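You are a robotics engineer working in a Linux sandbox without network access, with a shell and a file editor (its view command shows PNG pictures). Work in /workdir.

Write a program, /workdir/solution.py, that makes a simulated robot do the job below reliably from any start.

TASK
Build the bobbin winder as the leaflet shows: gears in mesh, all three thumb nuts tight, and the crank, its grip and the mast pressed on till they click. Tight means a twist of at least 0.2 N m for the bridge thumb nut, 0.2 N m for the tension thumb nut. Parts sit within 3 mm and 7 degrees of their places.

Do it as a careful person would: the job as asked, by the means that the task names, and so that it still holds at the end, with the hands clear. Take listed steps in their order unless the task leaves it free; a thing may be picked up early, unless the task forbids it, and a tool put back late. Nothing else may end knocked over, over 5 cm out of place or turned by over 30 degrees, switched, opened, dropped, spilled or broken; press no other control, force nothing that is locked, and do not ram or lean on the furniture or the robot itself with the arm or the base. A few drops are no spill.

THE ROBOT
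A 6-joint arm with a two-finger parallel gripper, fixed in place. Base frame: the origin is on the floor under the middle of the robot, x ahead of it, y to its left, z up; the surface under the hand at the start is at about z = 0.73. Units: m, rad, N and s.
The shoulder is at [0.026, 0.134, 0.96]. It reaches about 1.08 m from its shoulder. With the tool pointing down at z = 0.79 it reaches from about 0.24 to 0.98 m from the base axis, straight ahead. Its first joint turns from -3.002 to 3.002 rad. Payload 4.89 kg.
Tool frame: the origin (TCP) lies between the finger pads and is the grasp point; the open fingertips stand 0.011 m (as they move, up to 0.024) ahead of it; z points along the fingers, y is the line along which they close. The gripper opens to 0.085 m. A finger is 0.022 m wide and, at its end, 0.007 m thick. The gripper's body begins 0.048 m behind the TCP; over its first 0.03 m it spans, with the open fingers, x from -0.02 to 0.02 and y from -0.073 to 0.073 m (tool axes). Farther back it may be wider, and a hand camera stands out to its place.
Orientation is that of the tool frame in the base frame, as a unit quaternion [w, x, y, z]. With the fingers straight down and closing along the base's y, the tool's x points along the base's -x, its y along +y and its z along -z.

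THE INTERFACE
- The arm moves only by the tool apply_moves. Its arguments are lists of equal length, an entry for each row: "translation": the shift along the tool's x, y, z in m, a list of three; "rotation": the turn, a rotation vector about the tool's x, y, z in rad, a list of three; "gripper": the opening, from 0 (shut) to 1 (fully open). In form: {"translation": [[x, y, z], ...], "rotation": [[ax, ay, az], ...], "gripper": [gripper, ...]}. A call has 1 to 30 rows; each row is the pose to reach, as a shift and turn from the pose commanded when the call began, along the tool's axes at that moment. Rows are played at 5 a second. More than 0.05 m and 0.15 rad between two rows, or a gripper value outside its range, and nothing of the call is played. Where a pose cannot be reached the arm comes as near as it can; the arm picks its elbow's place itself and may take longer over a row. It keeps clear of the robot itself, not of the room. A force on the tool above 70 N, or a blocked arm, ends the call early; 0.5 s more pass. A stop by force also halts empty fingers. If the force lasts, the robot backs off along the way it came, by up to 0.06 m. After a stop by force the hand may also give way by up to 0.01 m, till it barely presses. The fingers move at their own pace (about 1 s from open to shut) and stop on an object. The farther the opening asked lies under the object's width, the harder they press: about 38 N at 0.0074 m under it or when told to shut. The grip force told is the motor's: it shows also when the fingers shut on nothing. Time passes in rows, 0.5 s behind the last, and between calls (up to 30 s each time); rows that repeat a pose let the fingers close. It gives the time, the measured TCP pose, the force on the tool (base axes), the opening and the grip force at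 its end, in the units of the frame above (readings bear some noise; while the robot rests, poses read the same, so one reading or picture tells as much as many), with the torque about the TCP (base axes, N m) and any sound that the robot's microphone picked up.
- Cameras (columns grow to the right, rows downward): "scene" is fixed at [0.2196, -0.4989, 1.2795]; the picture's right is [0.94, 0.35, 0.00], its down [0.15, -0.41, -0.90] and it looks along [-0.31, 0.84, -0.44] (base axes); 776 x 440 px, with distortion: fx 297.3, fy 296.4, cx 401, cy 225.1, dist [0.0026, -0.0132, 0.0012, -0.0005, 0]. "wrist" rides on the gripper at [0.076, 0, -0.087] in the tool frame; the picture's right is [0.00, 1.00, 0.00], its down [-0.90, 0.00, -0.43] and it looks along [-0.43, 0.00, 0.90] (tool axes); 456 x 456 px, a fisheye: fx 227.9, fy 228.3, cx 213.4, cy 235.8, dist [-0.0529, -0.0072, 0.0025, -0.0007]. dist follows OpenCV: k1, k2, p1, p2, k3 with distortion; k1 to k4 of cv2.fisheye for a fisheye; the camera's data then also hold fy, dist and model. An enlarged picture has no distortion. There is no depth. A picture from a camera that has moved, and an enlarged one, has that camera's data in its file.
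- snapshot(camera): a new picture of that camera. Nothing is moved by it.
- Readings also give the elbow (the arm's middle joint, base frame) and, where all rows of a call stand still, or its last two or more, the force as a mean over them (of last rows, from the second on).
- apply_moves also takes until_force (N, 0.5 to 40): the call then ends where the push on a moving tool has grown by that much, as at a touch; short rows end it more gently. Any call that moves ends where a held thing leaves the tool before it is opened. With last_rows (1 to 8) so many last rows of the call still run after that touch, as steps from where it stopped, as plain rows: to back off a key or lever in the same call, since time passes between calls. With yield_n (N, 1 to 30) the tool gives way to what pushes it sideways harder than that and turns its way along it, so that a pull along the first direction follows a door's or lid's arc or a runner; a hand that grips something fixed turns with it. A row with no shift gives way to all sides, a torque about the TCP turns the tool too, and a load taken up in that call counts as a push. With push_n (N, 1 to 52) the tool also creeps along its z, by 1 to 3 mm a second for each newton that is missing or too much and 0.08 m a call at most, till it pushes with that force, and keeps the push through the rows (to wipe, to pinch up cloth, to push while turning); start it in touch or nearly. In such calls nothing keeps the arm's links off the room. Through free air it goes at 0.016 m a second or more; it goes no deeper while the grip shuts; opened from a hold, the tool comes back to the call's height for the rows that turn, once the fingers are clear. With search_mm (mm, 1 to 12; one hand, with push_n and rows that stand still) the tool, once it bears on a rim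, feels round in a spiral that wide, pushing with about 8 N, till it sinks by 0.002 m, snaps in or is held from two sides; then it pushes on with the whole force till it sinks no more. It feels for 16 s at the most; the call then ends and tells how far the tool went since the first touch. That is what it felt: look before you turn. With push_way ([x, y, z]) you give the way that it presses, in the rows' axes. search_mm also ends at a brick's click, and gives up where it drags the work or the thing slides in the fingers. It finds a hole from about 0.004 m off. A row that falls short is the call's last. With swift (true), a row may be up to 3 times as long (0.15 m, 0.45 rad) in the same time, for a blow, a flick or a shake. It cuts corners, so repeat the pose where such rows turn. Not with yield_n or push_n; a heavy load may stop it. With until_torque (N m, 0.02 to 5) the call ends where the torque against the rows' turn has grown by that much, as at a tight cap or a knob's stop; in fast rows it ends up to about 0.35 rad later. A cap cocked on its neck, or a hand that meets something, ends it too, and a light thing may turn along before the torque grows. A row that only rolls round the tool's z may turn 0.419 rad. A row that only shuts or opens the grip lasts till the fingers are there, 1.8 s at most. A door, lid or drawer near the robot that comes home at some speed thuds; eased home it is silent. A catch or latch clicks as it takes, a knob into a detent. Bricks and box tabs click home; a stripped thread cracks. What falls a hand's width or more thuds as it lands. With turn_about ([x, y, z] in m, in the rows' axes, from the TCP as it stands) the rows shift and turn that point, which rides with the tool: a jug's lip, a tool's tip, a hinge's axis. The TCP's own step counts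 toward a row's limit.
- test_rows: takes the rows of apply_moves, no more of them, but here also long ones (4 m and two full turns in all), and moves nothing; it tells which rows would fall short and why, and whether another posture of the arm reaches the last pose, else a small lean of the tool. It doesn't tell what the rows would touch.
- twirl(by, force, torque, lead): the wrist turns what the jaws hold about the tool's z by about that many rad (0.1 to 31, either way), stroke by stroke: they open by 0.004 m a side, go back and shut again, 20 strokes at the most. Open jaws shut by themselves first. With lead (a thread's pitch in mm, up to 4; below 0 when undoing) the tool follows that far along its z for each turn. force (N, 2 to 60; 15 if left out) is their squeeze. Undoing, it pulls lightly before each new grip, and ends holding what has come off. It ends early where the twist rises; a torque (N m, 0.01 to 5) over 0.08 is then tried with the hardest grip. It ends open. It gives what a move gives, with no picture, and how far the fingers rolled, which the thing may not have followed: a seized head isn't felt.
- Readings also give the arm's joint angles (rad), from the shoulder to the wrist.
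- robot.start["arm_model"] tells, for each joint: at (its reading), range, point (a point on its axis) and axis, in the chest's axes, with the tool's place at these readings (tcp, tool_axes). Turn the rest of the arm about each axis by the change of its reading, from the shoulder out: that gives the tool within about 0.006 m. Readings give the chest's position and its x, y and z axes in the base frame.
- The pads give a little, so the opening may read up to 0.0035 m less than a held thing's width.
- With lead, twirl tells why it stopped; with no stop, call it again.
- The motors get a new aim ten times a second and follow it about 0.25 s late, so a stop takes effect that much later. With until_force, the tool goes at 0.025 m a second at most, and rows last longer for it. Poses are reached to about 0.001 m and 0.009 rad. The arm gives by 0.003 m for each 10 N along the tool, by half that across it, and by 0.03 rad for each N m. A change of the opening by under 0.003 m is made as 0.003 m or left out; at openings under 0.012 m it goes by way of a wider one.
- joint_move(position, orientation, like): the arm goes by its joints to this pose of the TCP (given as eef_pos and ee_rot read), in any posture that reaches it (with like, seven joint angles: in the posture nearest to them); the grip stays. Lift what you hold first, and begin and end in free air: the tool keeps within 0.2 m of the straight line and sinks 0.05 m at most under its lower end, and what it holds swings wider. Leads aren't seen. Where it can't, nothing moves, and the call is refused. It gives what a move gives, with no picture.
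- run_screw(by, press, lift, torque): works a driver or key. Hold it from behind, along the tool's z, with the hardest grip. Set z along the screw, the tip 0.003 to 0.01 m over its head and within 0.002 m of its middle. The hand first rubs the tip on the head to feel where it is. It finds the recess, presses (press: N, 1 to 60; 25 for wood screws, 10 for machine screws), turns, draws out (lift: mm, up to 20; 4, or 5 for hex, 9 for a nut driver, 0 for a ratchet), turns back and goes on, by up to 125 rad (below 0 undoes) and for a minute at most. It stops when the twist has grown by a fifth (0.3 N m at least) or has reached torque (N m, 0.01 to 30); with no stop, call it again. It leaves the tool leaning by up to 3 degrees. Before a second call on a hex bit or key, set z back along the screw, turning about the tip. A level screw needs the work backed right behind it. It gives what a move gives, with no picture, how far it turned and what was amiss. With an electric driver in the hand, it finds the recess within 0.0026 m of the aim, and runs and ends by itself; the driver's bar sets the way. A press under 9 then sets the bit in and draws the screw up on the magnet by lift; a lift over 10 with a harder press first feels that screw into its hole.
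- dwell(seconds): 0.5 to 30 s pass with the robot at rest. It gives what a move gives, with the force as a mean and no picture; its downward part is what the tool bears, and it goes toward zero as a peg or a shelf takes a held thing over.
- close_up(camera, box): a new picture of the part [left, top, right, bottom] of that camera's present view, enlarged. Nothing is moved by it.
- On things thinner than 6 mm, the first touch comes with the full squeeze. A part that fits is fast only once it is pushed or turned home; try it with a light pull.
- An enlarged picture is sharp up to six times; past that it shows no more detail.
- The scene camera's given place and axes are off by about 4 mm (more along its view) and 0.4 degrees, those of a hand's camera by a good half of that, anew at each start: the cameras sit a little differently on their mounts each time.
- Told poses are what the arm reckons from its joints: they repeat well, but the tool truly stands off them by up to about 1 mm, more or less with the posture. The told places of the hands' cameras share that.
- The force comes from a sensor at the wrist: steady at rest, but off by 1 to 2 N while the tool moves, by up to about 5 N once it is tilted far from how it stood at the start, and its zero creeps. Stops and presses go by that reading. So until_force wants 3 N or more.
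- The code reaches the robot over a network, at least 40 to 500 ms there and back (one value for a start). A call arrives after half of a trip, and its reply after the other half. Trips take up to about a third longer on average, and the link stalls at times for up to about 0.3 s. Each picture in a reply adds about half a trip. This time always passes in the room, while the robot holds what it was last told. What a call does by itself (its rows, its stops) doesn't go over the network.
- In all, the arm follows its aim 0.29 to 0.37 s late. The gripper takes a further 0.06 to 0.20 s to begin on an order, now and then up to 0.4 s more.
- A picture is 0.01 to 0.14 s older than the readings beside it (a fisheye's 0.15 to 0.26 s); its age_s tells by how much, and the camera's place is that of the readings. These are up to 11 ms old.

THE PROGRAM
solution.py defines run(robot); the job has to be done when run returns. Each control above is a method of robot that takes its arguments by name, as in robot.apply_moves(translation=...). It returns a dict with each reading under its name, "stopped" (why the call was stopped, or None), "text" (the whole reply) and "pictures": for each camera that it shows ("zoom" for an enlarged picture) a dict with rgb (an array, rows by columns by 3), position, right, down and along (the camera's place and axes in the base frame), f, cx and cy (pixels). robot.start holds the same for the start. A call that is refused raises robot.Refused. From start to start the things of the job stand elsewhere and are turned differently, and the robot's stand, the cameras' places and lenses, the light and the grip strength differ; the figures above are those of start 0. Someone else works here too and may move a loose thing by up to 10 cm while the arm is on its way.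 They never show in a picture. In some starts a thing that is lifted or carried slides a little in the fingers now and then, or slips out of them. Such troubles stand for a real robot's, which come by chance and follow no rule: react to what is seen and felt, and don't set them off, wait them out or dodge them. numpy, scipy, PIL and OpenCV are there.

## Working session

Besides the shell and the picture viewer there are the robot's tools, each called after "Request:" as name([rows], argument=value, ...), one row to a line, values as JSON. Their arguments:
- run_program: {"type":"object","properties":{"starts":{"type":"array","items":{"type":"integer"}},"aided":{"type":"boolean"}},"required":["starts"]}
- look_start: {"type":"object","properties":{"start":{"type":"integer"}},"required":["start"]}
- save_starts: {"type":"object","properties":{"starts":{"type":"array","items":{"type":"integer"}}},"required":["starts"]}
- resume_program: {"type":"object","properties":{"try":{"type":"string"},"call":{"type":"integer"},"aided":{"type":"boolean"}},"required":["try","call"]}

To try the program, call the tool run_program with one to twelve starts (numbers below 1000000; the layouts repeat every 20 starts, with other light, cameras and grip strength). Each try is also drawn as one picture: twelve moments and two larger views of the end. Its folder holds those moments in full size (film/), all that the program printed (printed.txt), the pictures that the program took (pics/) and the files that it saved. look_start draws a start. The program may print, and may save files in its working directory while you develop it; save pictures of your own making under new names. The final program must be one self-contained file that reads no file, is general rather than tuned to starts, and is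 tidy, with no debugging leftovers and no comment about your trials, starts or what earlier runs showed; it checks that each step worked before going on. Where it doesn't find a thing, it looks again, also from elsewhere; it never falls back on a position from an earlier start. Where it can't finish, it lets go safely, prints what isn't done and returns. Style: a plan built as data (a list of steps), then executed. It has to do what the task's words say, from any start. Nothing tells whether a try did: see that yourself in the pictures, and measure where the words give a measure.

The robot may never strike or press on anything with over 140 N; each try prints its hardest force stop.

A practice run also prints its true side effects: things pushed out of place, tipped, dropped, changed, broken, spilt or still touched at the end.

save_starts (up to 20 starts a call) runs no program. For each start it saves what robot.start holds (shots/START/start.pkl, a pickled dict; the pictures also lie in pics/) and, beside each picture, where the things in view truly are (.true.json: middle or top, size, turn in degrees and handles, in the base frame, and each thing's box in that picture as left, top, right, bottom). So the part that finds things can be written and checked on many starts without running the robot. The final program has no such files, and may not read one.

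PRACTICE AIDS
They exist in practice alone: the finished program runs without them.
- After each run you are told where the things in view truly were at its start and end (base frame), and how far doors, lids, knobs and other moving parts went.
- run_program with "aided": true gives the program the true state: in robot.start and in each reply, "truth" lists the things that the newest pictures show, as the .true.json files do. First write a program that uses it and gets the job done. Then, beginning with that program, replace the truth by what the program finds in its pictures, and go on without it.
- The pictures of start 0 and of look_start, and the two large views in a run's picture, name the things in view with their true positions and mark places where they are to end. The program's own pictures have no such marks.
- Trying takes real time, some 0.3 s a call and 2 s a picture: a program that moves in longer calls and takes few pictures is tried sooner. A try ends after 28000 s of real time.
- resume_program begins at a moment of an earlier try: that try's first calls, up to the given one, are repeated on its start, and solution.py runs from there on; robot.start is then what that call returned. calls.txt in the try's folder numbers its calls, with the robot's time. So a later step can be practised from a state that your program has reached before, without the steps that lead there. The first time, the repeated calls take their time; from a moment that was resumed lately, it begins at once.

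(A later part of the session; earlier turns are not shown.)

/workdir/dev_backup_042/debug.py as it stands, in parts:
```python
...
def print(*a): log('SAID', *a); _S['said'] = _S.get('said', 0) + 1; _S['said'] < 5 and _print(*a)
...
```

Request:
run_program(starts=[108,124,125,126,127,129,130,131,132,134,135,136])

```text
start 108: the program ran to its end; ended at 1373 s after 476 calls; force stops 0; side effects: none; picture: runs/044_start108/film.png
truly, at the start (base frame, m): winder base middle [0.542, 0.369, 0.765], turned -118.0 degrees; large gear middle [0.858, 0.247, 0.762], turned -72.0 degrees; middle gear middle [0.765, 0.225, 0.748], turned -49.0 degrees; spindle gear middle [0.837, 0.138, 0.755], turned -106.0 degrees; bridge spacer middle [0.585, 0.149, 0.737], turned 25.0 degrees; bridge spacer middle [0.753, 0.175, 0.744], turned 49.0 degrees; gear bridge middle [0.713, 0.266, 0.748], turned 41.0 degrees; bare steel bobbin middle [0.18, 0.595, 0.743], turned 164.0 degrees; tension disc middle [0.302, 0.592, 0.747], turned -45.0 degrees; tension disc middle [0.353, 0.541, 0.747], turned -45.0 degrees; tension felt middle [0.251, 0.643, 0.747], turned -45.0 degrees; tension spring middle [0.346, 0.762, 0.744], turned -90.0 degrees; cone holder middle [0.308, 0.682, 0.753], turned -45.0 degrees; small thread cone middle [0.536, 0.725, 0.769], turned 44.0 degrees; bridge thumb nut middle [0.785, 0.109, 0.744], turned -49.0 degrees; bridge thumb nut middle [0.187, 0.54, 0.74], turned -154.0 degrees
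truly, at the end (base frame, m): winder base middle [0.541, 0.369, 0.765], turned -117.0 degrees; large gear middle [0.507, 0.305, 0.772], turned -27.0 degrees; middle gear middle [0.533, 0.353, 0.758], turned -97.0 degrees; spindle gear middle [0.546, 0.38, 0.765], turned -87.0 degrees; gear bridge middle [0.522, 0.333, 0.763], turned -118.0 degrees; bare steel bobbin middle [0.547, 0.38, 0.774], turned 130.0 degrees; tension disc middle [0.551, 0.476, 0.762], turned -76.0 degrees; tension disc middle [0.551, 0.477, 0.767], turned -58.0 degrees; tension felt middle [0.552, 0.477, 0.758], turned -67.0 degrees; tension spring middle [0.551, 0.477, 0.776], turned -122.0 degrees; cone holder middle [0.621, 0.454, 0.762], turned -74.0 degrees; small thread cone middle [0.622, 0.454, 0.789], turned 32.0 degrees; bridge thumb nut middle [0.562, 0.41, 0.773], turned -2.0 degrees; bridge thumb nut middle [0.482, 0.256, 0.773], turned 146.0 degrees; winder crank middle [0.499, 0.288, 0.8], turned -117.0 degrees; crank grip middle [0.49, 0.271, 0.813], turned 7.0 degrees
The bobbin winder is built.

start 124: the program ran to its end; ended at 1437 s after 469 calls; force stops 0; side effects: none; picture: runs/044_start124/film.png
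truly, at the start (base frame, m): winder base middle [0.42, 0.494, 0.765], turned 31.0 degrees; large gear middle [0.781, 0.358, 0.762], turned 134.0 degrees; middle gear middle [0.67, 0.268, 0.748], turned -59.0 degrees; spindle gear middle [0.768, 0.248, 0.755], turned 75.0 degrees; bridge spacer middle [0.552, 0.324, 0.737], turned 143.0 degrees; bridge spacer middle [0.624, 0.384, 0.737], turned 32.0 degrees; gear bridge middle [0.659, 0.339, 0.748], turned 43.0 degrees; bare steel bobbin middle [0.221, 0.617, 0.743], turned -110.0 degrees; tension disc middle [0.231, 0.663, 0.747], turned -45.0 degrees; tension disc middle [0.282, 0.612, 0.747], turned -45.0 degrees; tension felt middle [0.18, 0.713, 0.747], turned -45.0 degrees; tension spring middle [0.195, 0.569, 0.744], turned -97.0 degrees; cone holder middle [0.237, 0.753, 0.753], turned -45.0 degrees; small thread cone middle [0.42, 0.802, 0.769], turned -61.0 degrees; bridge thumb nut middle [0.737, 0.184, 0.744], turned -47.0 degrees; bridge thumb nut middle [0.147, 0.58, 0.74], turned -168.0 degrees
truly, at the end (base frame, m): winder base middle [0.42, 0.494, 0.765], turned 31.0 degrees; large gear middle [0.481, 0.531, 0.772], turned 121.0 degrees; middle gear middle [0.435, 0.503, 0.758], turned -69.0 degrees; spindle gear middle [0.409, 0.487, 0.765], turned 92.0 degrees; gear bridge middle [0.455, 0.515, 0.763], turned 32.0 degrees; bare steel bobbin middle [0.409, 0.488, 0.774], turned -110.0 degrees; tension disc middle [0.355, 0.408, 0.767], turned -67.0 degrees; tension disc middle [0.355, 0.408, 0.762], turned -61.0 degrees; tension felt middle [0.354, 0.408, 0.758], turned -80.0 degrees; tension spring middle [0.354, 0.408, 0.776], turned -124.0 degrees; cone holder middle [0.307, 0.463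, 0.762], turned -58.0 degrees; small thread cone middle [0.306, 0.464, 0.789], turned -75.0 degrees; bridge thumb nut middle [0.38, 0.47, 0.773], turned -1.0 degrees; bridge thumb nut middle [0.529, 0.56, 0.773], turned 139.0 degrees; winder crank middle [0.498, 0.541, 0.8], turned 31.0 degrees; crank grip middle [0.514, 0.551, 0.813], turned 161.0 degrees
The bobbin winder is built.

start 125: the program ran to its end; ended at 1456 s after 489 calls; force stops 0; side effects: none; picture: runs/044_start125/film.png
truly, at the start (base frame, m): winder base middle [0.538, 0.358, 0.765], turned -129.0 degrees; large gear middle [0.825, 0.232, 0.762], turned -48.0 degrees; middle gear middle [0.753, 0.168, 0.748], turned 68.0 degrees; spindle gear middle [0.893, 0.175, 0.755], turned -171.0 degrees; bridge spacer middle [0.602, 0.226, 0.737], turned 27.0 degrees; bridge spacer middle [0.69, 0.164, 0.744], turned -81.0 degrees; gear bridge middle [0.694, 0.232, 0.748], turned 42.0 degrees; bare steel bobbin middle [0.327, 0.585, 0.743], turned -158.0 degrees; tension disc middle [0.267, 0.556, 0.747], turned -45.0 degrees; tension disc middle [0.317, 0.506, 0.747], turned -45.0 degrees; tension felt middle [0.216, 0.607, 0.747], turned -45.0 degrees; cone holder middle [0.272, 0.647, 0.753], turned -45.0 degrees; small thread cone middle [0.419, 0.73, 0.769], turned -112.0 degrees; bridge thumb nut middle [0.773, 0.098, 0.744], turned -51.0 degrees; bridge thumb nut middle [0.27, 0.458, 0.744], turned -45.0 degrees; winder crank middle [0.674, 0.098, 0.75], turned -134.0 degrees
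truly, at the end (base frame, m): winder base middle [0.538, 0.358, 0.765], turned -128.0 degrees; large gear middle [0.493, 0.301, 0.772], turned -36.0 degrees; middle gear middle [0.526, 0.344, 0.758], turned 30.0 degrees; spindle gear middle [0.545, 0.367, 0.765], turned -159.0 degrees; gear bridge middle [0.512, 0.325, 0.763], turned -129.0 degrees; bare steel bobbin middle [0.546, 0.367, 0.775], turned 90.0 degrees; tension disc middle [0.568, 0.461, 0.767], turned -78.0 degrees; tension disc middle [0.568, 0.461, 0.762], turned -85.0 degrees; tension felt middle [0.569, 0.461, 0.758], turned -64.0 degrees; tension spring middle [0.569, 0.461, 0.776], turned 36.0 degrees; cone holder middle [0.633, 0.425, 0.762], turned -77.0 degrees; small thread cone middle [0.633, 0.426, 0.789], turned -139.0 degrees; bridge thumb nut middle [0.566, 0.394, 0.773], turned -41.0 degrees; bridge thumb nut middle [0.458, 0.257, 0.773], turned -79.0 degrees; winder crank middle [0.482, 0.286, 0.8], turned -126.0 degrees; crank grip middle [0.47, 0.27, 0.813], turned 80.0 degrees
crank grip: the part slipped out of the fingers
The bobbin winder is built.

start 126: the program ran to its end; ended at 1436 s after 511 calls; force stops 0; side effects: none; picture: runs/044_start126/film.png
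truly, at the start (base frame, m): winder base middle [0.404, 0.399, 0.765], turned -151.0 degrees; large gear middle [0.707, 0.277, 0.762], turned -47.0 degrees; middle gear middle [0.629, 0.235, 0.748], turned -47.0 degrees; spindle gear middle [0.691, 0.196, 0.755], turned 143.0 degrees; bridge spacer middle [0.59, 0.21, 0.744], turned 46.0 degrees; bridge spacer middle [0.599, 0.166, 0.744], turned -3.0 degrees; gear bridge middle [0.575, 0.275, 0.748], turned 43.0 degrees; bare steel bobbin middle [0.264, 0.647, 0.743], turned -50.0 degrees; tension disc middle [0.161, 0.592, 0.747], turned -45.0 degrees; tension disc middle [0.211, 0.541, 0.747], turned -45.0 degrees; tension felt middle [0.11, 0.643, 0.747], turned -45.0 degrees; tension spring middle [0.156, 0.536, 0.744], turned 111.0 degrees; cone holder middle [0.166, 0.682, 0.753], turned -45.0 degrees; small thread cone middle [0.348, 0.733, 0.769], turned 85.0 degrees; bridge thumb nut middle [0.674, 0.13, 0.744], turned -170.0 degrees; bridge thumb nut middle [0.223, 0.617, 0.744], turned -139.0 degrees
truly, at the end (base frame, m): winder base middle [0.404, 0.398, 0.765], turned -151.0 degrees; large gear middle [0.341, 0.363, 0.772], turned -61.0 degrees; middle gear middle [0.388, 0.39, 0.758], turned -49.0 degrees; spindle gear middle [0.415, 0.404, 0.765], turned 145.0 degrees; gear bridge middle [0.369, 0.379, 0.763], turned -151.0 degrees; bare steel bobbin middle [0.416, 0.405, 0.774], turned 166.0 degrees; tension disc middle [0.473, 0.482, 0.762], turned -81.0 degrees; tension disc middle [0.473, 0.482, 0.767], turned -73.0 degrees; tension felt middle [0.472, 0.482, 0.758], turned -91.0 degrees; tension spring middle [0.472, 0.482, 0.776], turned 78.0 degrees; cone holder middle [0.518,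 0.425, 0.762], turned -90.0 degrees; small thread cone middle [0.517, 0.425, 0.789], turned 49.0 degrees; bridge thumb nut middle [0.445, 0.421, 0.773], turned -105.0 degrees; bridge thumb nut middle [0.292, 0.336, 0.773], turned 178.0 degrees; winder crank middle [0.325, 0.354, 0.8], turned -151.0 degrees; crank grip middle [0.308, 0.345, 0.813], turned 123.0 degrees
crank grip: the part slipped out of the fingers
thread cone: the part slipped out of the fingers
The bobbin winder is built.

start 127: the program ran to its end; ended at 1321 s after 460 calls; force stops 0; side effects: none; picture: runs/044_start127/film.png
truly, at the start (base frame, m): winder base middle [0.457, 0.39, 0.765], turned 68.0 degrees; large gear middle [0.72, 0.253, 0.762], turned 52.0 degrees; middle gear middle [0.659, 0.199, 0.748], turned -44.0 degrees; spindle gear middle [0.751, 0.153, 0.755], turned -32.0 degrees; bridge spacer middle [0.609, 0.162, 0.744], turned -44.0 degrees; bridge spacer middle [0.649, 0.123, 0.744], turned -44.0 degrees; gear bridge middle [0.604, 0.237, 0.748], turned 46.0 degrees; bare steel bobbin middle [0.17, 0.525, 0.743], turned 25.0 degrees; tension disc middle [0.196, 0.556, 0.747], turned -45.0 degrees; tension disc middle [0.247, 0.506, 0.747], turned -45.0 degrees; tension felt middle [0.145, 0.607, 0.747], turned -45.0 degrees; tension spring middle [0.327, 0.597, 0.744], turned 27.0 degrees; cone holder middle [0.25, 0.675, 0.753], turned -3.0 degrees; small thread cone middle [0.409, 0.749, 0.769], turned -2.0 degrees; bridge thumb nut middle [0.695, 0.142, 0.744], turned 136.0 degrees; bridge thumb nut middle [0.26, 0.56, 0.744], turned 73.0 degrees
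truly, at the end (base frame, m): winder base middle [0.457, 0.39, 0.765], turned 68.0 degrees; large gear middle [0.484, 0.457, 0.772], turned 67.0 degrees; middle gear middle [0.463, 0.406, 0.758], turned -71.0 degrees; spindle gear middle [0.452, 0.378, 0.765], turned 9.0 degrees; gear bridge middle [0.472, 0.428, 0.763], turned 68.0 degrees; bare steel bobbin middle [0.452, 0.379, 0.774], turned 73.0 degrees; tension disc middle [0.456, 0.282, 0.767], turned -98.0 degrees; tension disc middle [0.456, 0.282, 0.762], turned -73.0 degrees; tension felt middle [0.456, 0.281, 0.758], turned -90.0 degrees; tension spring middle [0.456, 0.282, 0.776], turned -13.0 degrees; cone holder middle [0.385, 0.298, 0.762], turned -38.0 degrees; small thread cone middle [0.386, 0.299, 0.789], turned -31.0 degrees; bridge thumb nut middle [0.439, 0.347, 0.773], turned -169.0 degrees; bridge thumb nut middle [0.504, 0.508, 0.773], turned 60.0 degrees; winder crank middle [0.491, 0.474, 0.8], turned 67.0 degrees; crank grip middle [0.499, 0.492, 0.813], turned 4.0 degrees
The bobbin winder is built.

start 129: the program ran to its end; ended at 1477 s after 463 calls; force stops 0; side effects: none; picture: runs/044_start129/film.png
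truly, at the start (base frame, m): winder base middle [0.41, 0.504, 0.765], turned -28.0 degrees; large gear middle [0.714, 0.276, 0.762], turned 0.0 degrees; middle gear middle [0.6, 0.255, 0.748], turned -47.0 degrees; spindle gear middle [0.644, 0.208, 0.755], turned -47.0 degrees; bridge spacer middle [0.548, 0.22, 0.744], turned -47.0 degrees; bridge spacer middle [0.438, 0.219, 0.744], turned 41.0 degrees; gear bridge middle [0.547, 0.295, 0.748], turned 43.0 degrees; bare steel bobbin middle [0.035, 0.631, 0.743], turned 171.0 degrees; tension disc middle [0.125, 0.627, 0.747], turned -45.0 degrees; tension disc middle [0.176, 0.576, 0.747], turned -45.0 degrees; tension felt middle [0.074, 0.678, 0.747], turned -45.0 degrees; tension spring middle [0.181, 0.853, 0.737], turned 166.0 degrees; cone holder middle [0.131, 0.718, 0.753], turned -45.0 degrees; small thread cone middle [0.317, 0.814, 0.769], turned -71.0 degrees; bridge thumb nut middle [0.602, 0.099, 0.744], turned -141.0 degrees; bridge thumb nut middle [0.103, 0.581, 0.744], turned 108.0 degrees
truly, at the end (base frame, m): winder base middle [0.41, 0.503, 0.765], turned -28.0 degrees; large gear middle [0.473, 0.469, 0.772], turned 61.0 degrees; middle gear middle [0.425, 0.495, 0.758], turned -45.0 degrees; spindle gear middle [0.399, 0.509, 0.765], turned 24.0 degrees; gear bridge middle [0.446, 0.484, 0.763], turned -29.0 degrees; bare steel bobbin middle [0.4, 0.51, 0.774], turned 150.0 degrees; tension disc middle [0.303, 0.516, 0.762], turned -75.0 degrees; tension disc middle [0.302, 0.516, 0.767], turned -62.0 degrees; tension felt middle [0.303, 0.516, 0.758], turned -84.0 degrees; tension spring middle [0.303, 0.517, 0.776], turned 149.0 degrees; cone holder middle [0.326, 0.585, 0.762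], turned -53.0 degrees; small thread cone middle [0.325, 0.585, 0.789], turned -86.0 degrees; bridge thumb nut middle [0.522, 0.442, 0.773], turned -138.0 degrees; bridge thumb nut middle [0.369, 0.525, 0.773], turned 64.0 degrees; winder crank middle [0.49, 0.46, 0.8], turned -29.0 degrees; crank grip middle [0.507, 0.451, 0.813], turned -177.0 degrees
The bobbin winder is built.

start 130: the program ran to its end; ended at 1353 s after 460 calls; force stops 0; side effects: none; picture: runs/044_start130/film.png
truly, at the start (base frame, m): winder base middle [0.365, 0.525, 0.765], turned -133.0 degrees; large gear middle [0.694, 0.33, 0.762], turned -41.0 degrees; middle gear middle [0.642, 0.264, 0.748], turned 4.0 degrees; spindle gear middle [0.686, 0.207, 0.755], turned -111.0 degrees; bridge spacer middle [0.572, 0.239, 0.744], turned -41.0 degrees; bridge spacer middle [0.602, 0.219, 0.744], turned 120.0 degrees; gear bridge middle [0.563, 0.314, 0.748], turned 49.0 degrees; bare steel bobbin middle [0.01, 0.628, 0.736], turned 117.0 degrees; tension disc middle [0.161, 0.663, 0.747], turned -45.0 degrees; tension disc middle [0.211, 0.612, 0.747], turned -45.0 degrees; tension felt middle [0.11, 0.713, 0.747], turned -45.0 degrees; tension spring middle [0.264, 0.721, 0.744], turned 148.0 degrees; cone holder middle [0.197, 0.736, 0.753], turned -111.0 degrees; small thread cone middle [0.37, 0.888, 0.769], turned -84.0 degrees; bridge thumb nut middle [0.656, 0.167, 0.744], turned -41.0 degrees; bridge thumb nut middle [0.164, 0.564, 0.744], turned -45.0 degrees
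truly, at the end (base frame, m): winder base middle [0.365, 0.525, 0.765], turned -133.0 degrees; large gear middle [0.316, 0.472, 0.772], turned -43.0 degrees; middle gear middle [0.353, 0.512, 0.758], turned -13.0 degrees; spindle gear middle [0.374, 0.534, 0.765], turned -73.0 degrees; gear bridge middle [0.338, 0.495, 0.763], turned -133.0 degrees; bare steel bobbin middle [0.374, 0.534, 0.774], turned 110.0 degrees; tension disc middle [0.404, 0.626, 0.767], turned -55.0 degrees; tension disc middle [0.404, 0.626, 0.762], turned -60.0 degrees; tension felt middle [0.405, 0.626, 0.758], turned -66.0 degrees; tension spring middle [0.404, 0.626, 0.776], turned 130.0 degrees; cone holder middle [0.465, 0.586, 0.762], turned -144.0 degrees; small thread cone middle [0.466, 0.586, 0.789], turned -88.0 degrees; bridge thumb nut middle [0.397, 0.559, 0.773], turned 14.0 degrees; bridge thumb nut middle [0.278, 0.431, 0.773], turned -71.0 degrees; winder crank middle [0.303, 0.458, 0.8], turned -133.0 degrees; crank grip middle [0.29, 0.444, 0.813], turned 2.0 degrees
The bobbin winder is built.

start 131: the program ran to its end; ended at 1841 s after 599 calls; force stops 0; side effects: none; picture: runs/044_start131/film.png
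truly, at the start (base frame, m): winder base middle [0.311, 0.415, 0.765], turned -136.0 degrees; large gear middle [0.662, 0.221, 0.762], turned -45.0 degrees; middle gear middle [0.602, 0.145, 0.748], turned 130.0 degrees; spindle gear middle [0.724, 0.166, 0.755], turned -37.0 degrees; bridge spacer middle [0.438, 0.219, 0.737], turned 92.0 degrees; bridge spacer middle [0.529, 0.155, 0.744], turned 18.0 degrees; gear bridge middle [0.53, 0.213, 0.748], turned 45.0 degrees; bare steel bobbin middle [0.091, 0.476, 0.743], turned -73.0 degrees; tension disc middle [0.125, 0.556, 0.747], turned -45.0 degrees; tension disc middle [0.176, 0.506, 0.747], turned -45.0 degrees; tension felt middle [0.074, 0.607, 0.747], turned -45.0 degrees; tension spring middle [0.193, 0.607, 0.744], turned 4.0 degrees; cone holder middle [0.164, 0.677, 0.753], turned -148.0 degrees; small thread cone middle [0.288, 0.757, 0.769], turned -110.0 degrees; bridge thumb nut middle [0.627, 0.098, 0.744], turned -111.0 degrees; bridge thumb nut middle [0.113, 0.443, 0.744], turned 42.0 degrees
truly, at the end (base frame, m): winder base middle [0.311, 0.415, 0.765], turned -136.0 degrees; large gear middle [0.259, 0.364, 0.772], turned -47.0 degrees; middle gear middle [0.298, 0.402, 0.758], turned 123.0 degrees; spindle gear middle [0.32, 0.423, 0.765], turned -14.0 degrees; gear bridge middle [0.282, 0.387, 0.763], turned -136.0 degrees; bare steel bobbin middle [0.32, 0.423, 0.775], turned -64.0 degrees; tension disc middle [0.355, 0.513, 0.762], turned -71.0 degrees; tension disc middle [0.355, 0.513, 0.767], turned -56.0 degrees; tension felt middle [0.355, 0.513, 0.758], turned -67.0 degrees; tension spring middle [0.355, 0.513, 0.776], turned -22.0 degrees; cone holder middle [0.414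, 0.469, 0.762], turned 171.0 degrees; small thread cone middle [0.414, 0.47, 0.789], turned -137.0 degrees; bridge thumb nut middle [0.219, 0.326, 0.773], turned -94.0 degrees; bridge thumb nut middle [0.344, 0.447, 0.773], turned -52.0 degrees; winder crank middle [0.245, 0.352, 0.8], turned -137.0 degrees; crank grip middle [0.231, 0.338, 0.813], turned -80.0 degrees
large gear: the part slipped out of the fingers
left thumb nut: the part slipped out of the fingers
crank grip: the part slipped out of the fingers
The bobbin winder is built.

start 132: the program ran to its end; ended at 1322 s after 491 calls; force stops 0; side effects: none; picture: runs/044_start132/film.png
truly, at the start (base frame, m): winder base middle [0.363, 0.376, 0.765], turned 54.0 degrees; large gear middle [0.664, 0.226, 0.762], turned 176.0 degrees; middle gear middle [0.548, 0.218, 0.748], turned -45.0 degrees; spindle gear middle [0.593, 0.173, 0.755], turned -45.0 degrees; bridge spacer middle [0.41, 0.108, 0.737], turned 127.0 degrees; bridge spacer middle [0.377, 0.177, 0.744], turned -170.0 degrees; gear bridge middle [0.493, 0.257, 0.748], turned 45.0 degrees; bare steel bobbin middle [0.042, 0.544, 0.743], turned -45.0 degrees; tension disc middle [0.09, 0.592, 0.747], turned -45.0 degrees; tension disc middle [0.141, 0.541, 0.747], turned -45.0 degrees; tension felt middle [0.039, 0.643, 0.747], turned -45.0 degrees; tension spring middle [0.199, 0.604, 0.744], turned 128.0 degrees; cone holder middle [0.095, 0.682, 0.753], turned -45.0 degrees; small thread cone middle [0.222, 0.78, 0.769], turned 95.0 degrees; bridge thumb nut middle [0.575, 0.104, 0.744], turned -45.0 degrees; bridge thumb nut middle [0.141, 0.613, 0.744], turned -32.0 degrees
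truly, at the end (base frame, m): winder base middle [0.363, 0.376, 0.765], turned 54.0 degrees; large gear middle [0.405, 0.434, 0.772], turned -128.0 degrees; middle gear middle [0.373, 0.39, 0.758], turned -66.0 degrees; spindle gear middle [0.356, 0.366, 0.765], turned -6.0 degrees; gear bridge middle [0.387, 0.409, 0.763], turned 54.0 degrees; bare steel bobbin middle [0.356, 0.366, 0.774], turned -124.0 degrees; tension disc middle [0.336, 0.271, 0.767], turned -95.0 degrees; tension disc middle [0.336, 0.271, 0.762], turned -91.0 degrees; tension felt middle [0.336, 0.271, 0.758], turned -103.0 degrees; cone holder middle [0.27, 0.305, 0.762], turned -90.0 degrees; small thread cone middle [0.27, 0.305, 0.789], turned 58.0 degrees; bridge thumb nut middle [0.335, 0.339, 0.773], turned -3.0 degrees; bridge thumb nut middle [0.438, 0.479, 0.773], turned -71.0 degrees; winder crank middle [0.417, 0.449, 0.8], turned 52.0 degrees; crank grip middle [0.429, 0.464, 0.813], turned 0.0 degrees; tension thumb nut middle [0.336, 0.271, 0.791], turned -27.0 degrees
large gear: the part slipped out of the fingers
The bobbin winder is built.

start 134: the program ran to its end; ended at 1468 s after 516 calls; force stops 0; side effects: none; picture: runs/044_start134/film.png
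truly, at the start (base frame, m): winder base middle [0.426, 0.55, 0.765], turned 21.0 degrees; large gear middle [0.742, 0.368, 0.762], turned -44.0 degrees; middle gear middle [0.636, 0.278, 0.748], turned -83.0 degrees; spindle gear middle [0.802, 0.312, 0.755], turned -25.0 degrees; bridge spacer middle [0.568, 0.419, 0.737], turned -31.0 degrees; bridge spacer middle [0.458, 0.275, 0.737], turned 111.0 degrees; gear bridge middle [0.611, 0.359, 0.748], turned 46.0 degrees; bare steel bobbin middle [0.124, 0.673, 0.743], turned 1.0 degrees; tension disc middle [0.196, 0.698, 0.747], turned -45.0 degrees; tension disc middle [0.247, 0.647, 0.747], turned -45.0 degrees; tension felt middle [0.145, 0.749, 0.747], turned -45.0 degrees; tension spring middle [0.175, 0.774, 0.744], turned -9.0 degrees; cone holder middle [0.254, 0.757, 0.753], turned 66.0 degrees; small thread cone middle [0.406, 0.89, 0.769], turned -99.0 degrees; bridge thumb nut middle [0.722, 0.282, 0.744], turned -130.0 degrees; bridge thumb nut middle [0.161, 0.603, 0.744], turned -62.0 degrees
truly, at the end (base frame, m): winder base middle [0.426, 0.55, 0.765], turned 21.0 degrees; large gear middle [0.494, 0.575, 0.772], turned 22.0 degrees; middle gear middle [0.443, 0.556, 0.758], turned 20.0 degrees; spindle gear middle [0.415, 0.545, 0.765], turned -8.0 degrees; gear bridge middle [0.465, 0.565, 0.763], turned 21.0 degrees; bare steel bobbin middle [0.415, 0.546, 0.774], turned -15.0 degrees; tension disc middle [0.347, 0.477, 0.767], turned -69.0 degrees; tension disc middle [0.347, 0.477, 0.762], turned -26.0 degrees; tension felt middle [0.347, 0.477, 0.758], turned -67.0 degrees; tension spring middle [0.347, 0.477, 0.776], turned -35.0 degrees; cone holder middle [0.31, 0.54, 0.762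], turned 52.0 degrees; small thread cone middle [0.311, 0.54, 0.789], turned -64.0 degrees; bridge thumb nut middle [0.383, 0.533, 0.773], turned -132.0 degrees; winder crank middle [0.511, 0.582, 0.8], turned 22.0 degrees; crank grip middle [0.529, 0.59, 0.813], turned 152.0 degrees; tension thumb nut middle [0.347, 0.477, 0.791], turned -48.0 degrees
crank: the part slipped out of the fingers
thread cone: the part slipped out of the fingers
The bobbin winder is built.

start 135: the program ran to its end; ended at 1399 s after 467 calls; force stops 0; side effects: none; picture: runs/044_start135/film.png
truly, at the start (base frame, m): winder base middle [0.45, 0.461, 0.765], turned -23.0 degrees; large gear middle [0.708, 0.256, 0.762], turned -48.0 degrees; middle gear middle [0.629, 0.215, 0.748], turned -48.0 degrees; spindle gear middle [0.608, 0.122, 0.755], turned 0.0 degrees; bridge spacer middle [0.472, 0.236, 0.737], turned 140.0 degrees; bridge spacer middle [0.497, 0.088, 0.737], turned 96.0 degrees; gear bridge middle [0.576, 0.256, 0.748], turned 42.0 degrees; bare steel bobbin middle [0.201, 0.643, 0.743], turned -120.0 degrees; tension disc middle [0.161, 0.592, 0.747], turned -45.0 degrees; tension disc middle [0.211, 0.541, 0.747], turned -45.0 degrees; tension felt middle [0.11, 0.643, 0.747], turned -45.0 degrees; tension spring middle [0.202, 0.725, 0.744], turned 167.0 degrees; cone holder middle [0.069, 0.578, 0.753], turned -50.0 degrees; small thread cone middle [0.29, 0.817, 0.769], turned 47.0 degrees; bridge thumb nut middle [0.749, 0.183, 0.744], turned 84.0 degrees; bridge thumb nut middle [0.114, 0.506, 0.744], turned 67.0 degrees
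truly, at the end (base frame, m): winder base middle [0.45, 0.461, 0.765], turned -23.0 degrees; large gear middle [0.516, 0.433, 0.772], turned -22.0 degrees; middle gear middle [0.466, 0.454, 0.758], turned -2.0 degrees; spindle gear middle [0.439, 0.466, 0.765], turned 65.0 degrees; gear bridge middle [0.487, 0.445, 0.763], turned -23.0 degrees; bare steel bobbin middle [0.439, 0.466, 0.774], turned -93.0 degrees; tension disc middle [0.342, 0.463, 0.762], turned -71.0 degrees; tension disc middle [0.342, 0.463, 0.767], turned -55.0 degrees; tension felt middle [0.342, 0.463, 0.758], turned -89.0 degrees; cone holder middle [0.359, 0.534, 0.762], turned -80.0 degrees; small thread cone middle [0.359, 0.534, 0.789], turned 20.0 degrees; bridge thumb nut middle [0.568, 0.412, 0.773], turned 97.0 degrees; bridge thumb nut middle [0.407, 0.479, 0.773], turned 76.0 degrees; winder crank middle [0.534, 0.426, 0.8], turned -22.0 degrees; crank grip middle [0.552, 0.419, 0.813], turned 150.0 degrees; tension thumb nut middle [0.342, 0.463, 0.791], turned 84.0 degrees
The bobbin winder is built.

start 136: the program ran to its end; ended at 1519 s after 495 calls; force stops 0; side effects: none; picture: runs/044_start136/film.png
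truly, at the start (base frame, m): winder base middle [0.428, 0.43, 0.765], turned 79.0 degrees; large gear middle [0.73, 0.299, 0.762], turned -45.0 degrees; middle gear middle [0.654, 0.254, 0.748], turned -45.0 degrees; spindle gear middle [0.694, 0.173, 0.755], turned 64.0 degrees; bridge spacer middle [0.58, 0.346, 0.737], turned -67.0 degrees; bridge spacer middle [0.53, 0.129, 0.737], turned -154.0 degrees; gear bridge middle [0.599, 0.292, 0.748], turned 45.0 degrees; bare steel bobbin middle [0.185, 0.73, 0.743], turned -80.0 degrees; tension disc middle [0.204, 0.621, 0.747], turned -33.0 degrees; tension disc middle [0.264, 0.582, 0.747], turned -33.0 degrees; tension felt middle [0.143, 0.66, 0.747], turned -33.0 degrees; cone holder middle [0.257, 0.686, 0.753], turned 145.0 degrees; small thread cone middle [0.333, 0.848, 0.769], turned -115.0 degrees; bridge thumb nut middle [0.784, 0.233, 0.744], turned 83.0 degrees; bridge thumb nut middle [0.162, 0.594, 0.744], turned 70.0 degrees; winder crank middle [0.57, 0.163, 0.75], turned -45.0 degrees
truly, at the end (base frame, m): winder base middle [0.428, 0.43, 0.765], turned 78.0 degrees; large gear middle [0.443, 0.5, 0.772], turned -13.0 degrees; middle gear middle [0.432, 0.448, 0.758], turned -80.0 degrees; spindle gear middle [0.426, 0.418, 0.765], turned 106.0 degrees; gear bridge middle [0.437, 0.47, 0.763], turned 78.0 degrees; bare steel bobbin middle [0.426, 0.418, 0.774], turned -140.0 degrees; tension disc middle [0.447, 0.324, 0.767], turned -72.0 degrees; tension disc middle [0.447, 0.324, 0.762], turned -61.0 degrees; tension felt middle [0.447, 0.324, 0.758], turned -73.0 degrees; tension spring middle [0.447, 0.323, 0.776], turned 52.0 degrees; cone holder middle [0.374, 0.327, 0.762],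 turned 118.0 degrees; small thread cone middle [0.374, 0.327, 0.789], turned -96.0 degrees; bridge thumb nut middle [0.454, 0.555, 0.773], turned 144.0 degrees; bridge thumb nut middle [0.419, 0.385, 0.773], turned -79.0 degrees; winder crank middle [0.447, 0.519, 0.8], turned 77.0 degrees; crank grip middle [0.451, 0.538, 0.813], turned -6.0 degrees
The bobbin winder is built.
```

```bash
cd /workdir && md5sum solution.py && ls runs/044_start108/film | tr '\n' ' '; python3 - <<'P'
from PIL import Image
import glob
for f in sorted(glob.glob('/workdir/runs/044_start108/film/*'))[-4:]+['/workdir/runs/044_start108/film.png']:
    try: print(f, Image.open(f).size)
    except Exception as e: print(f, e)
P
cat runs/044_start*/printed.txt | sort | uniq -c
```

```text
93d1491456185999dc7196a9458f52f7  solution.py
00_0s.png 01_47s.png 02_102s.png 03_151s.png 04_216s.png 05_269s.png 06_390s.png 07_490s.png 08_755s.png 09_1042s.png 10_1191s.png 11_1373s.png /workdir/runs/044_start108/film/08_755s.png (640, 400)
/workdir/runs/044_start108/film/09_1042s.png (640, 400)
/workdir/runs/044_start108/film/10_1191s.png (640, 400)
/workdir/runs/044_start108/film/11_1373s.png (640, 400)
/workdir/runs/044_start108/film.png (1280, 1000)
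     12 The bobbin winder is built.
      3 crank grip: the part slipped out of the fingers
      1 crank: the part slipped out of the fingers
      2 large gear: the part slipped out of the fingers
      1 left thumb nut: the part slipped out of the fingers
      2 thread cone: the part slipped out of the fingers
```

View /workdir/runs/044_start131/film.png

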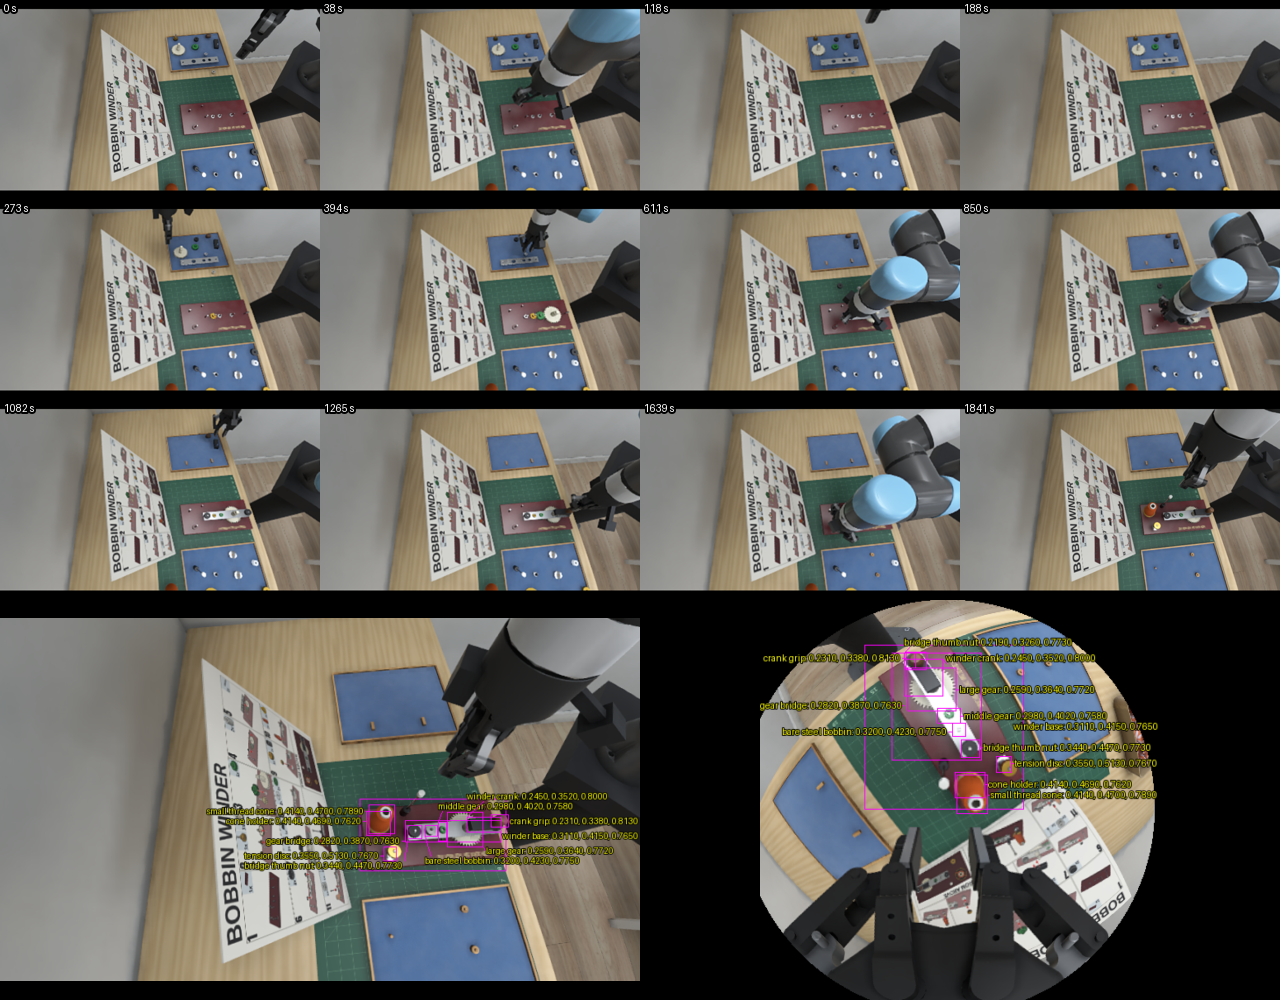

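```bash
cd /workdir && python3 - <<'P'
from PIL import Image, ImageDraw
import glob
runs=sorted(glob.glob('runs/044_start*'))
M=Image.new('RGB',(4*400,3*400))
for i,d in enumerate(runs):
    im=Image.open(d+'/film.png').crop((760,600,1160,1000))
    last=Image.open(sorted(glob.glob(d+'/film/*'))[-1]).convert('RGB')
    w=last.crop((200,60,540,400)).resize((400,400),Image.LANCZOS)
    ImageDraw.Draw(w).text((4,4),d[-3:],fill=(255,255,0))
    M.paste(w,((i%4)*400,(i//4)*400))
M.save('tmp/ends_044.png')
M=Image.new('RGB',(4*400,3*400))
for i,d in enumerate(runs):
    p=sorted(glob.glob(d+'/pics/*.png'))[-1]
    w=Image.open(p).convert('RGB'); w.thumbnail((400,400))
    ImageDraw.Draw(w).text((4,4),d[-3:],fill=(255,255,0))
    M.paste(w,((i%4)*400,(i//4)*400))
M.save('tmp/lastpics_044.png')
P
```

```text
(no output)
```

View /workdir/tmp/ends_044.png

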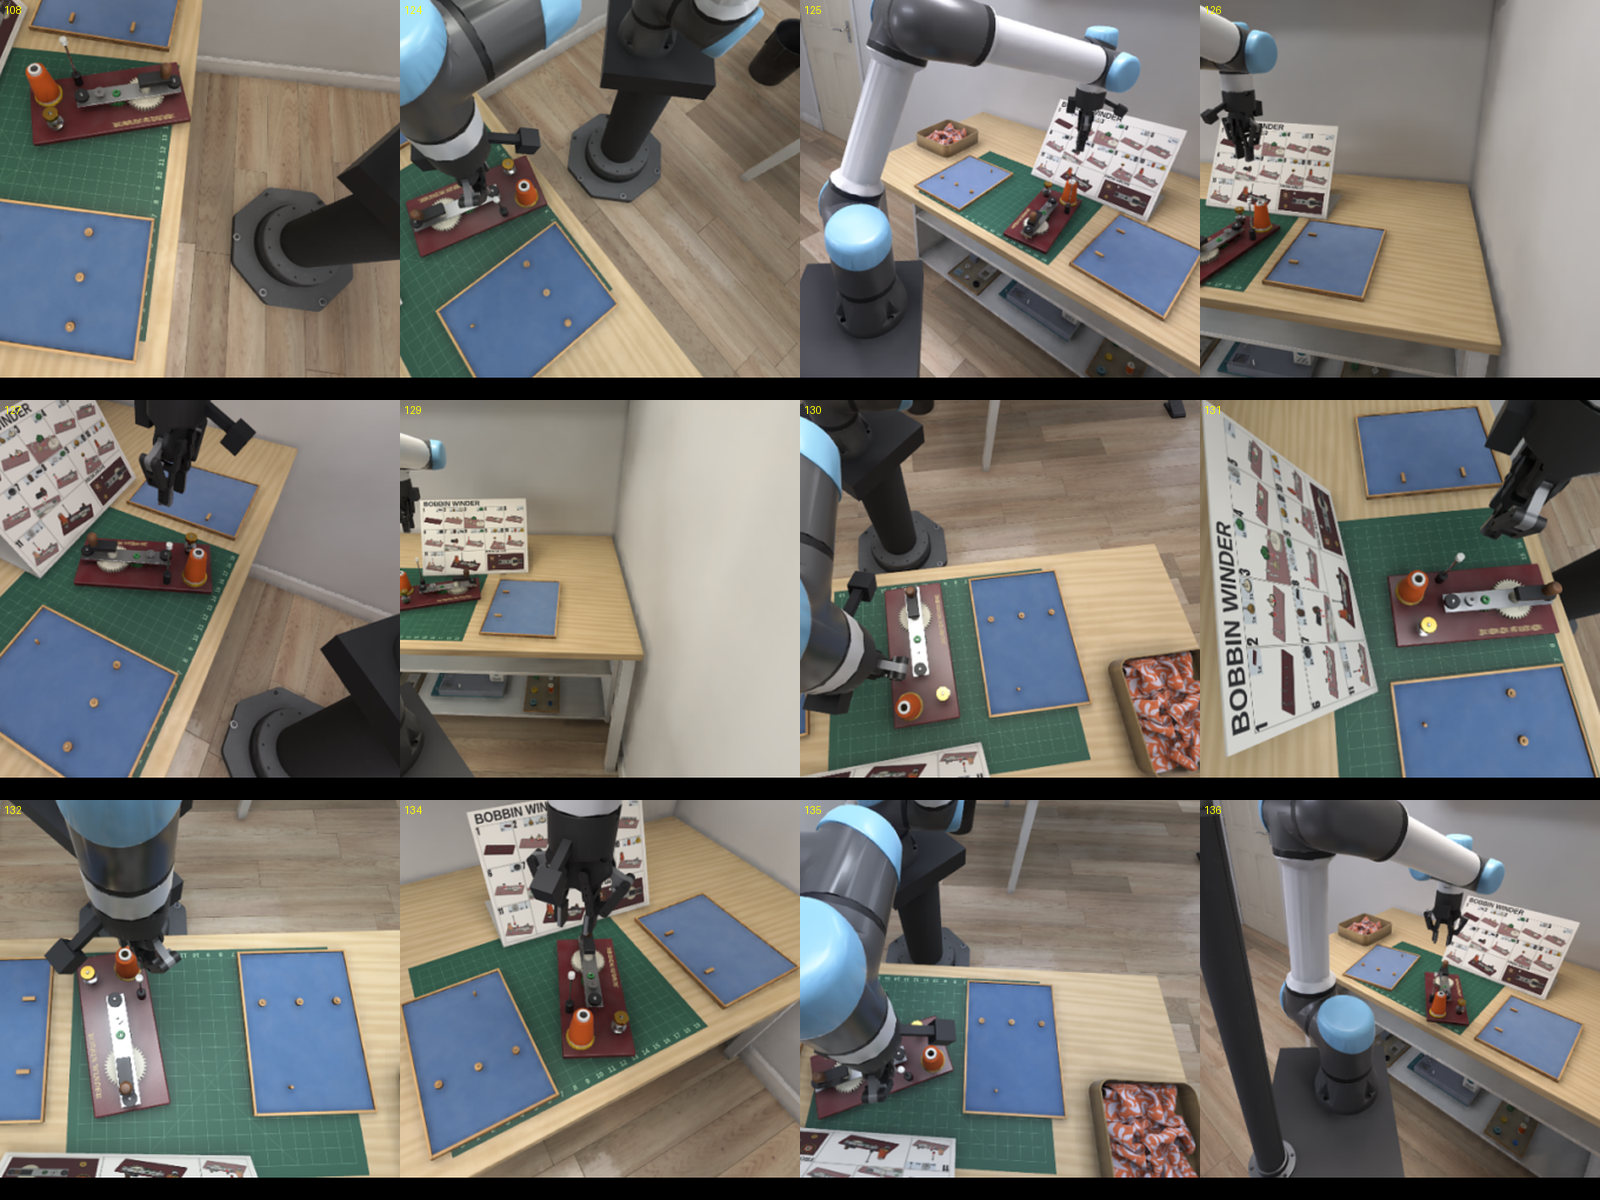

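View /workdir/tmp/lastpics_044.png

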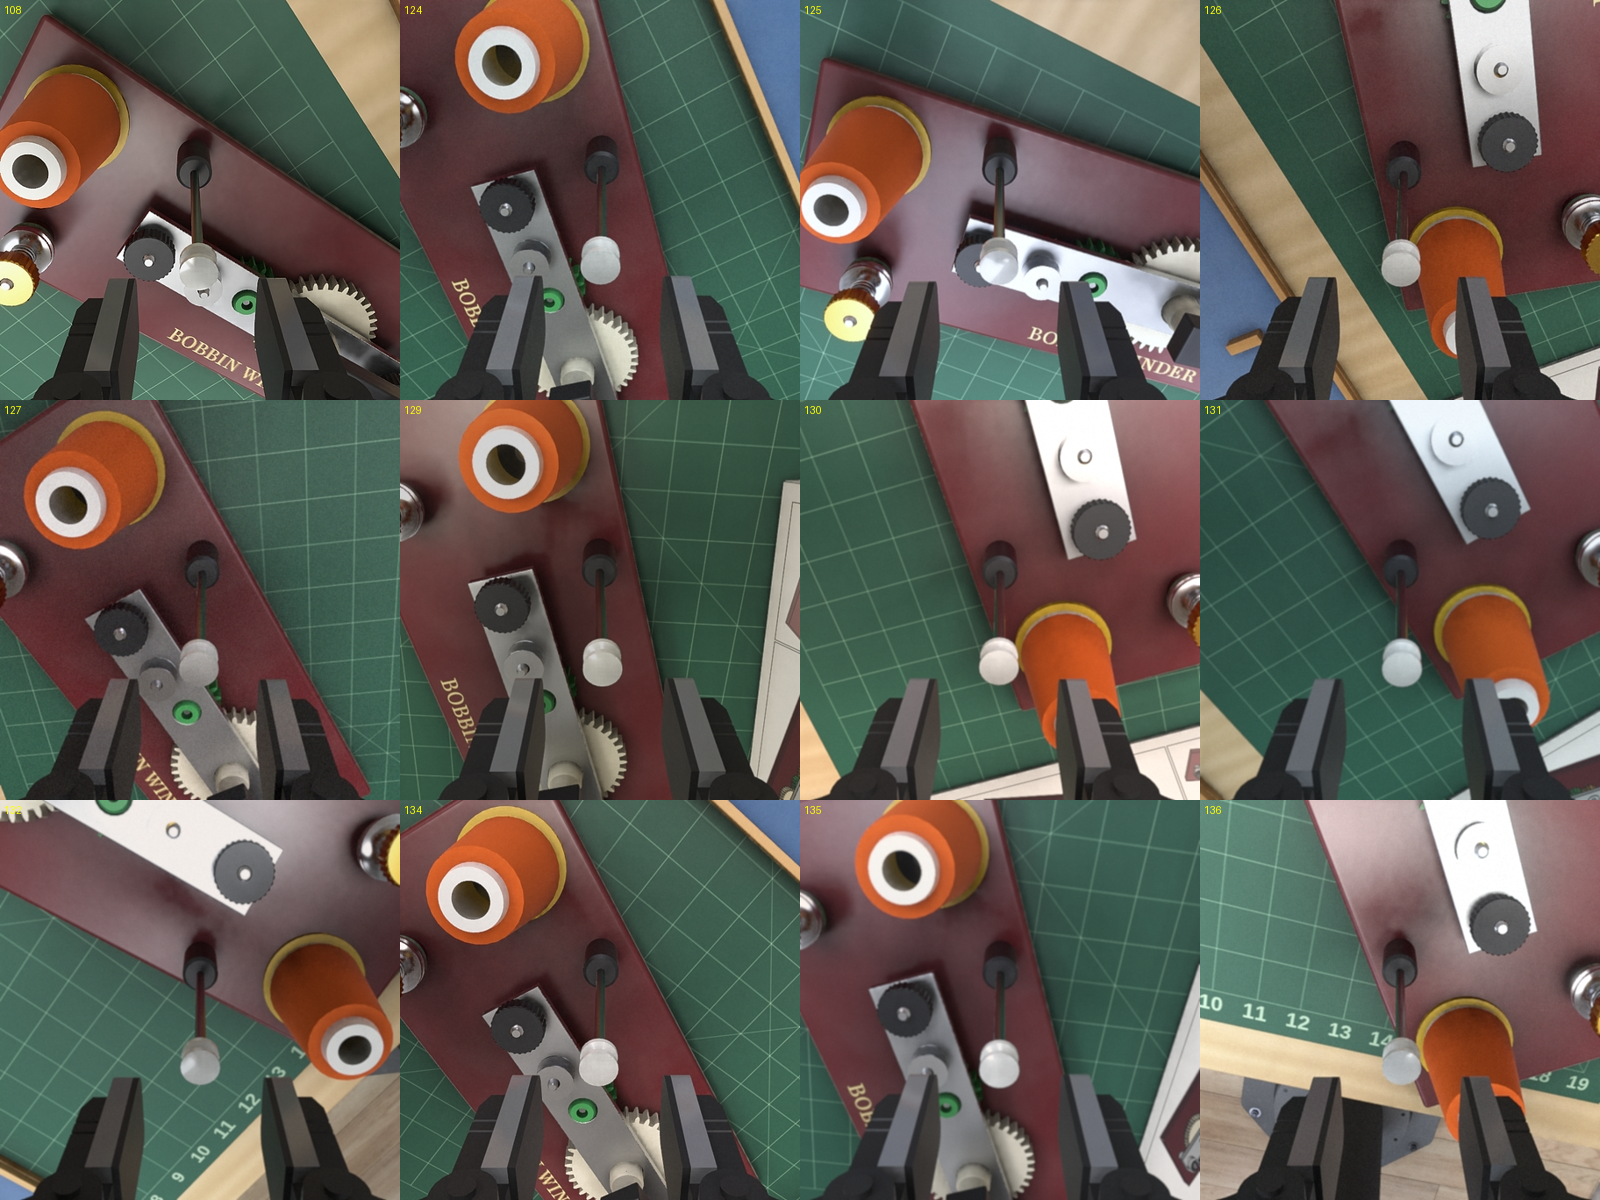

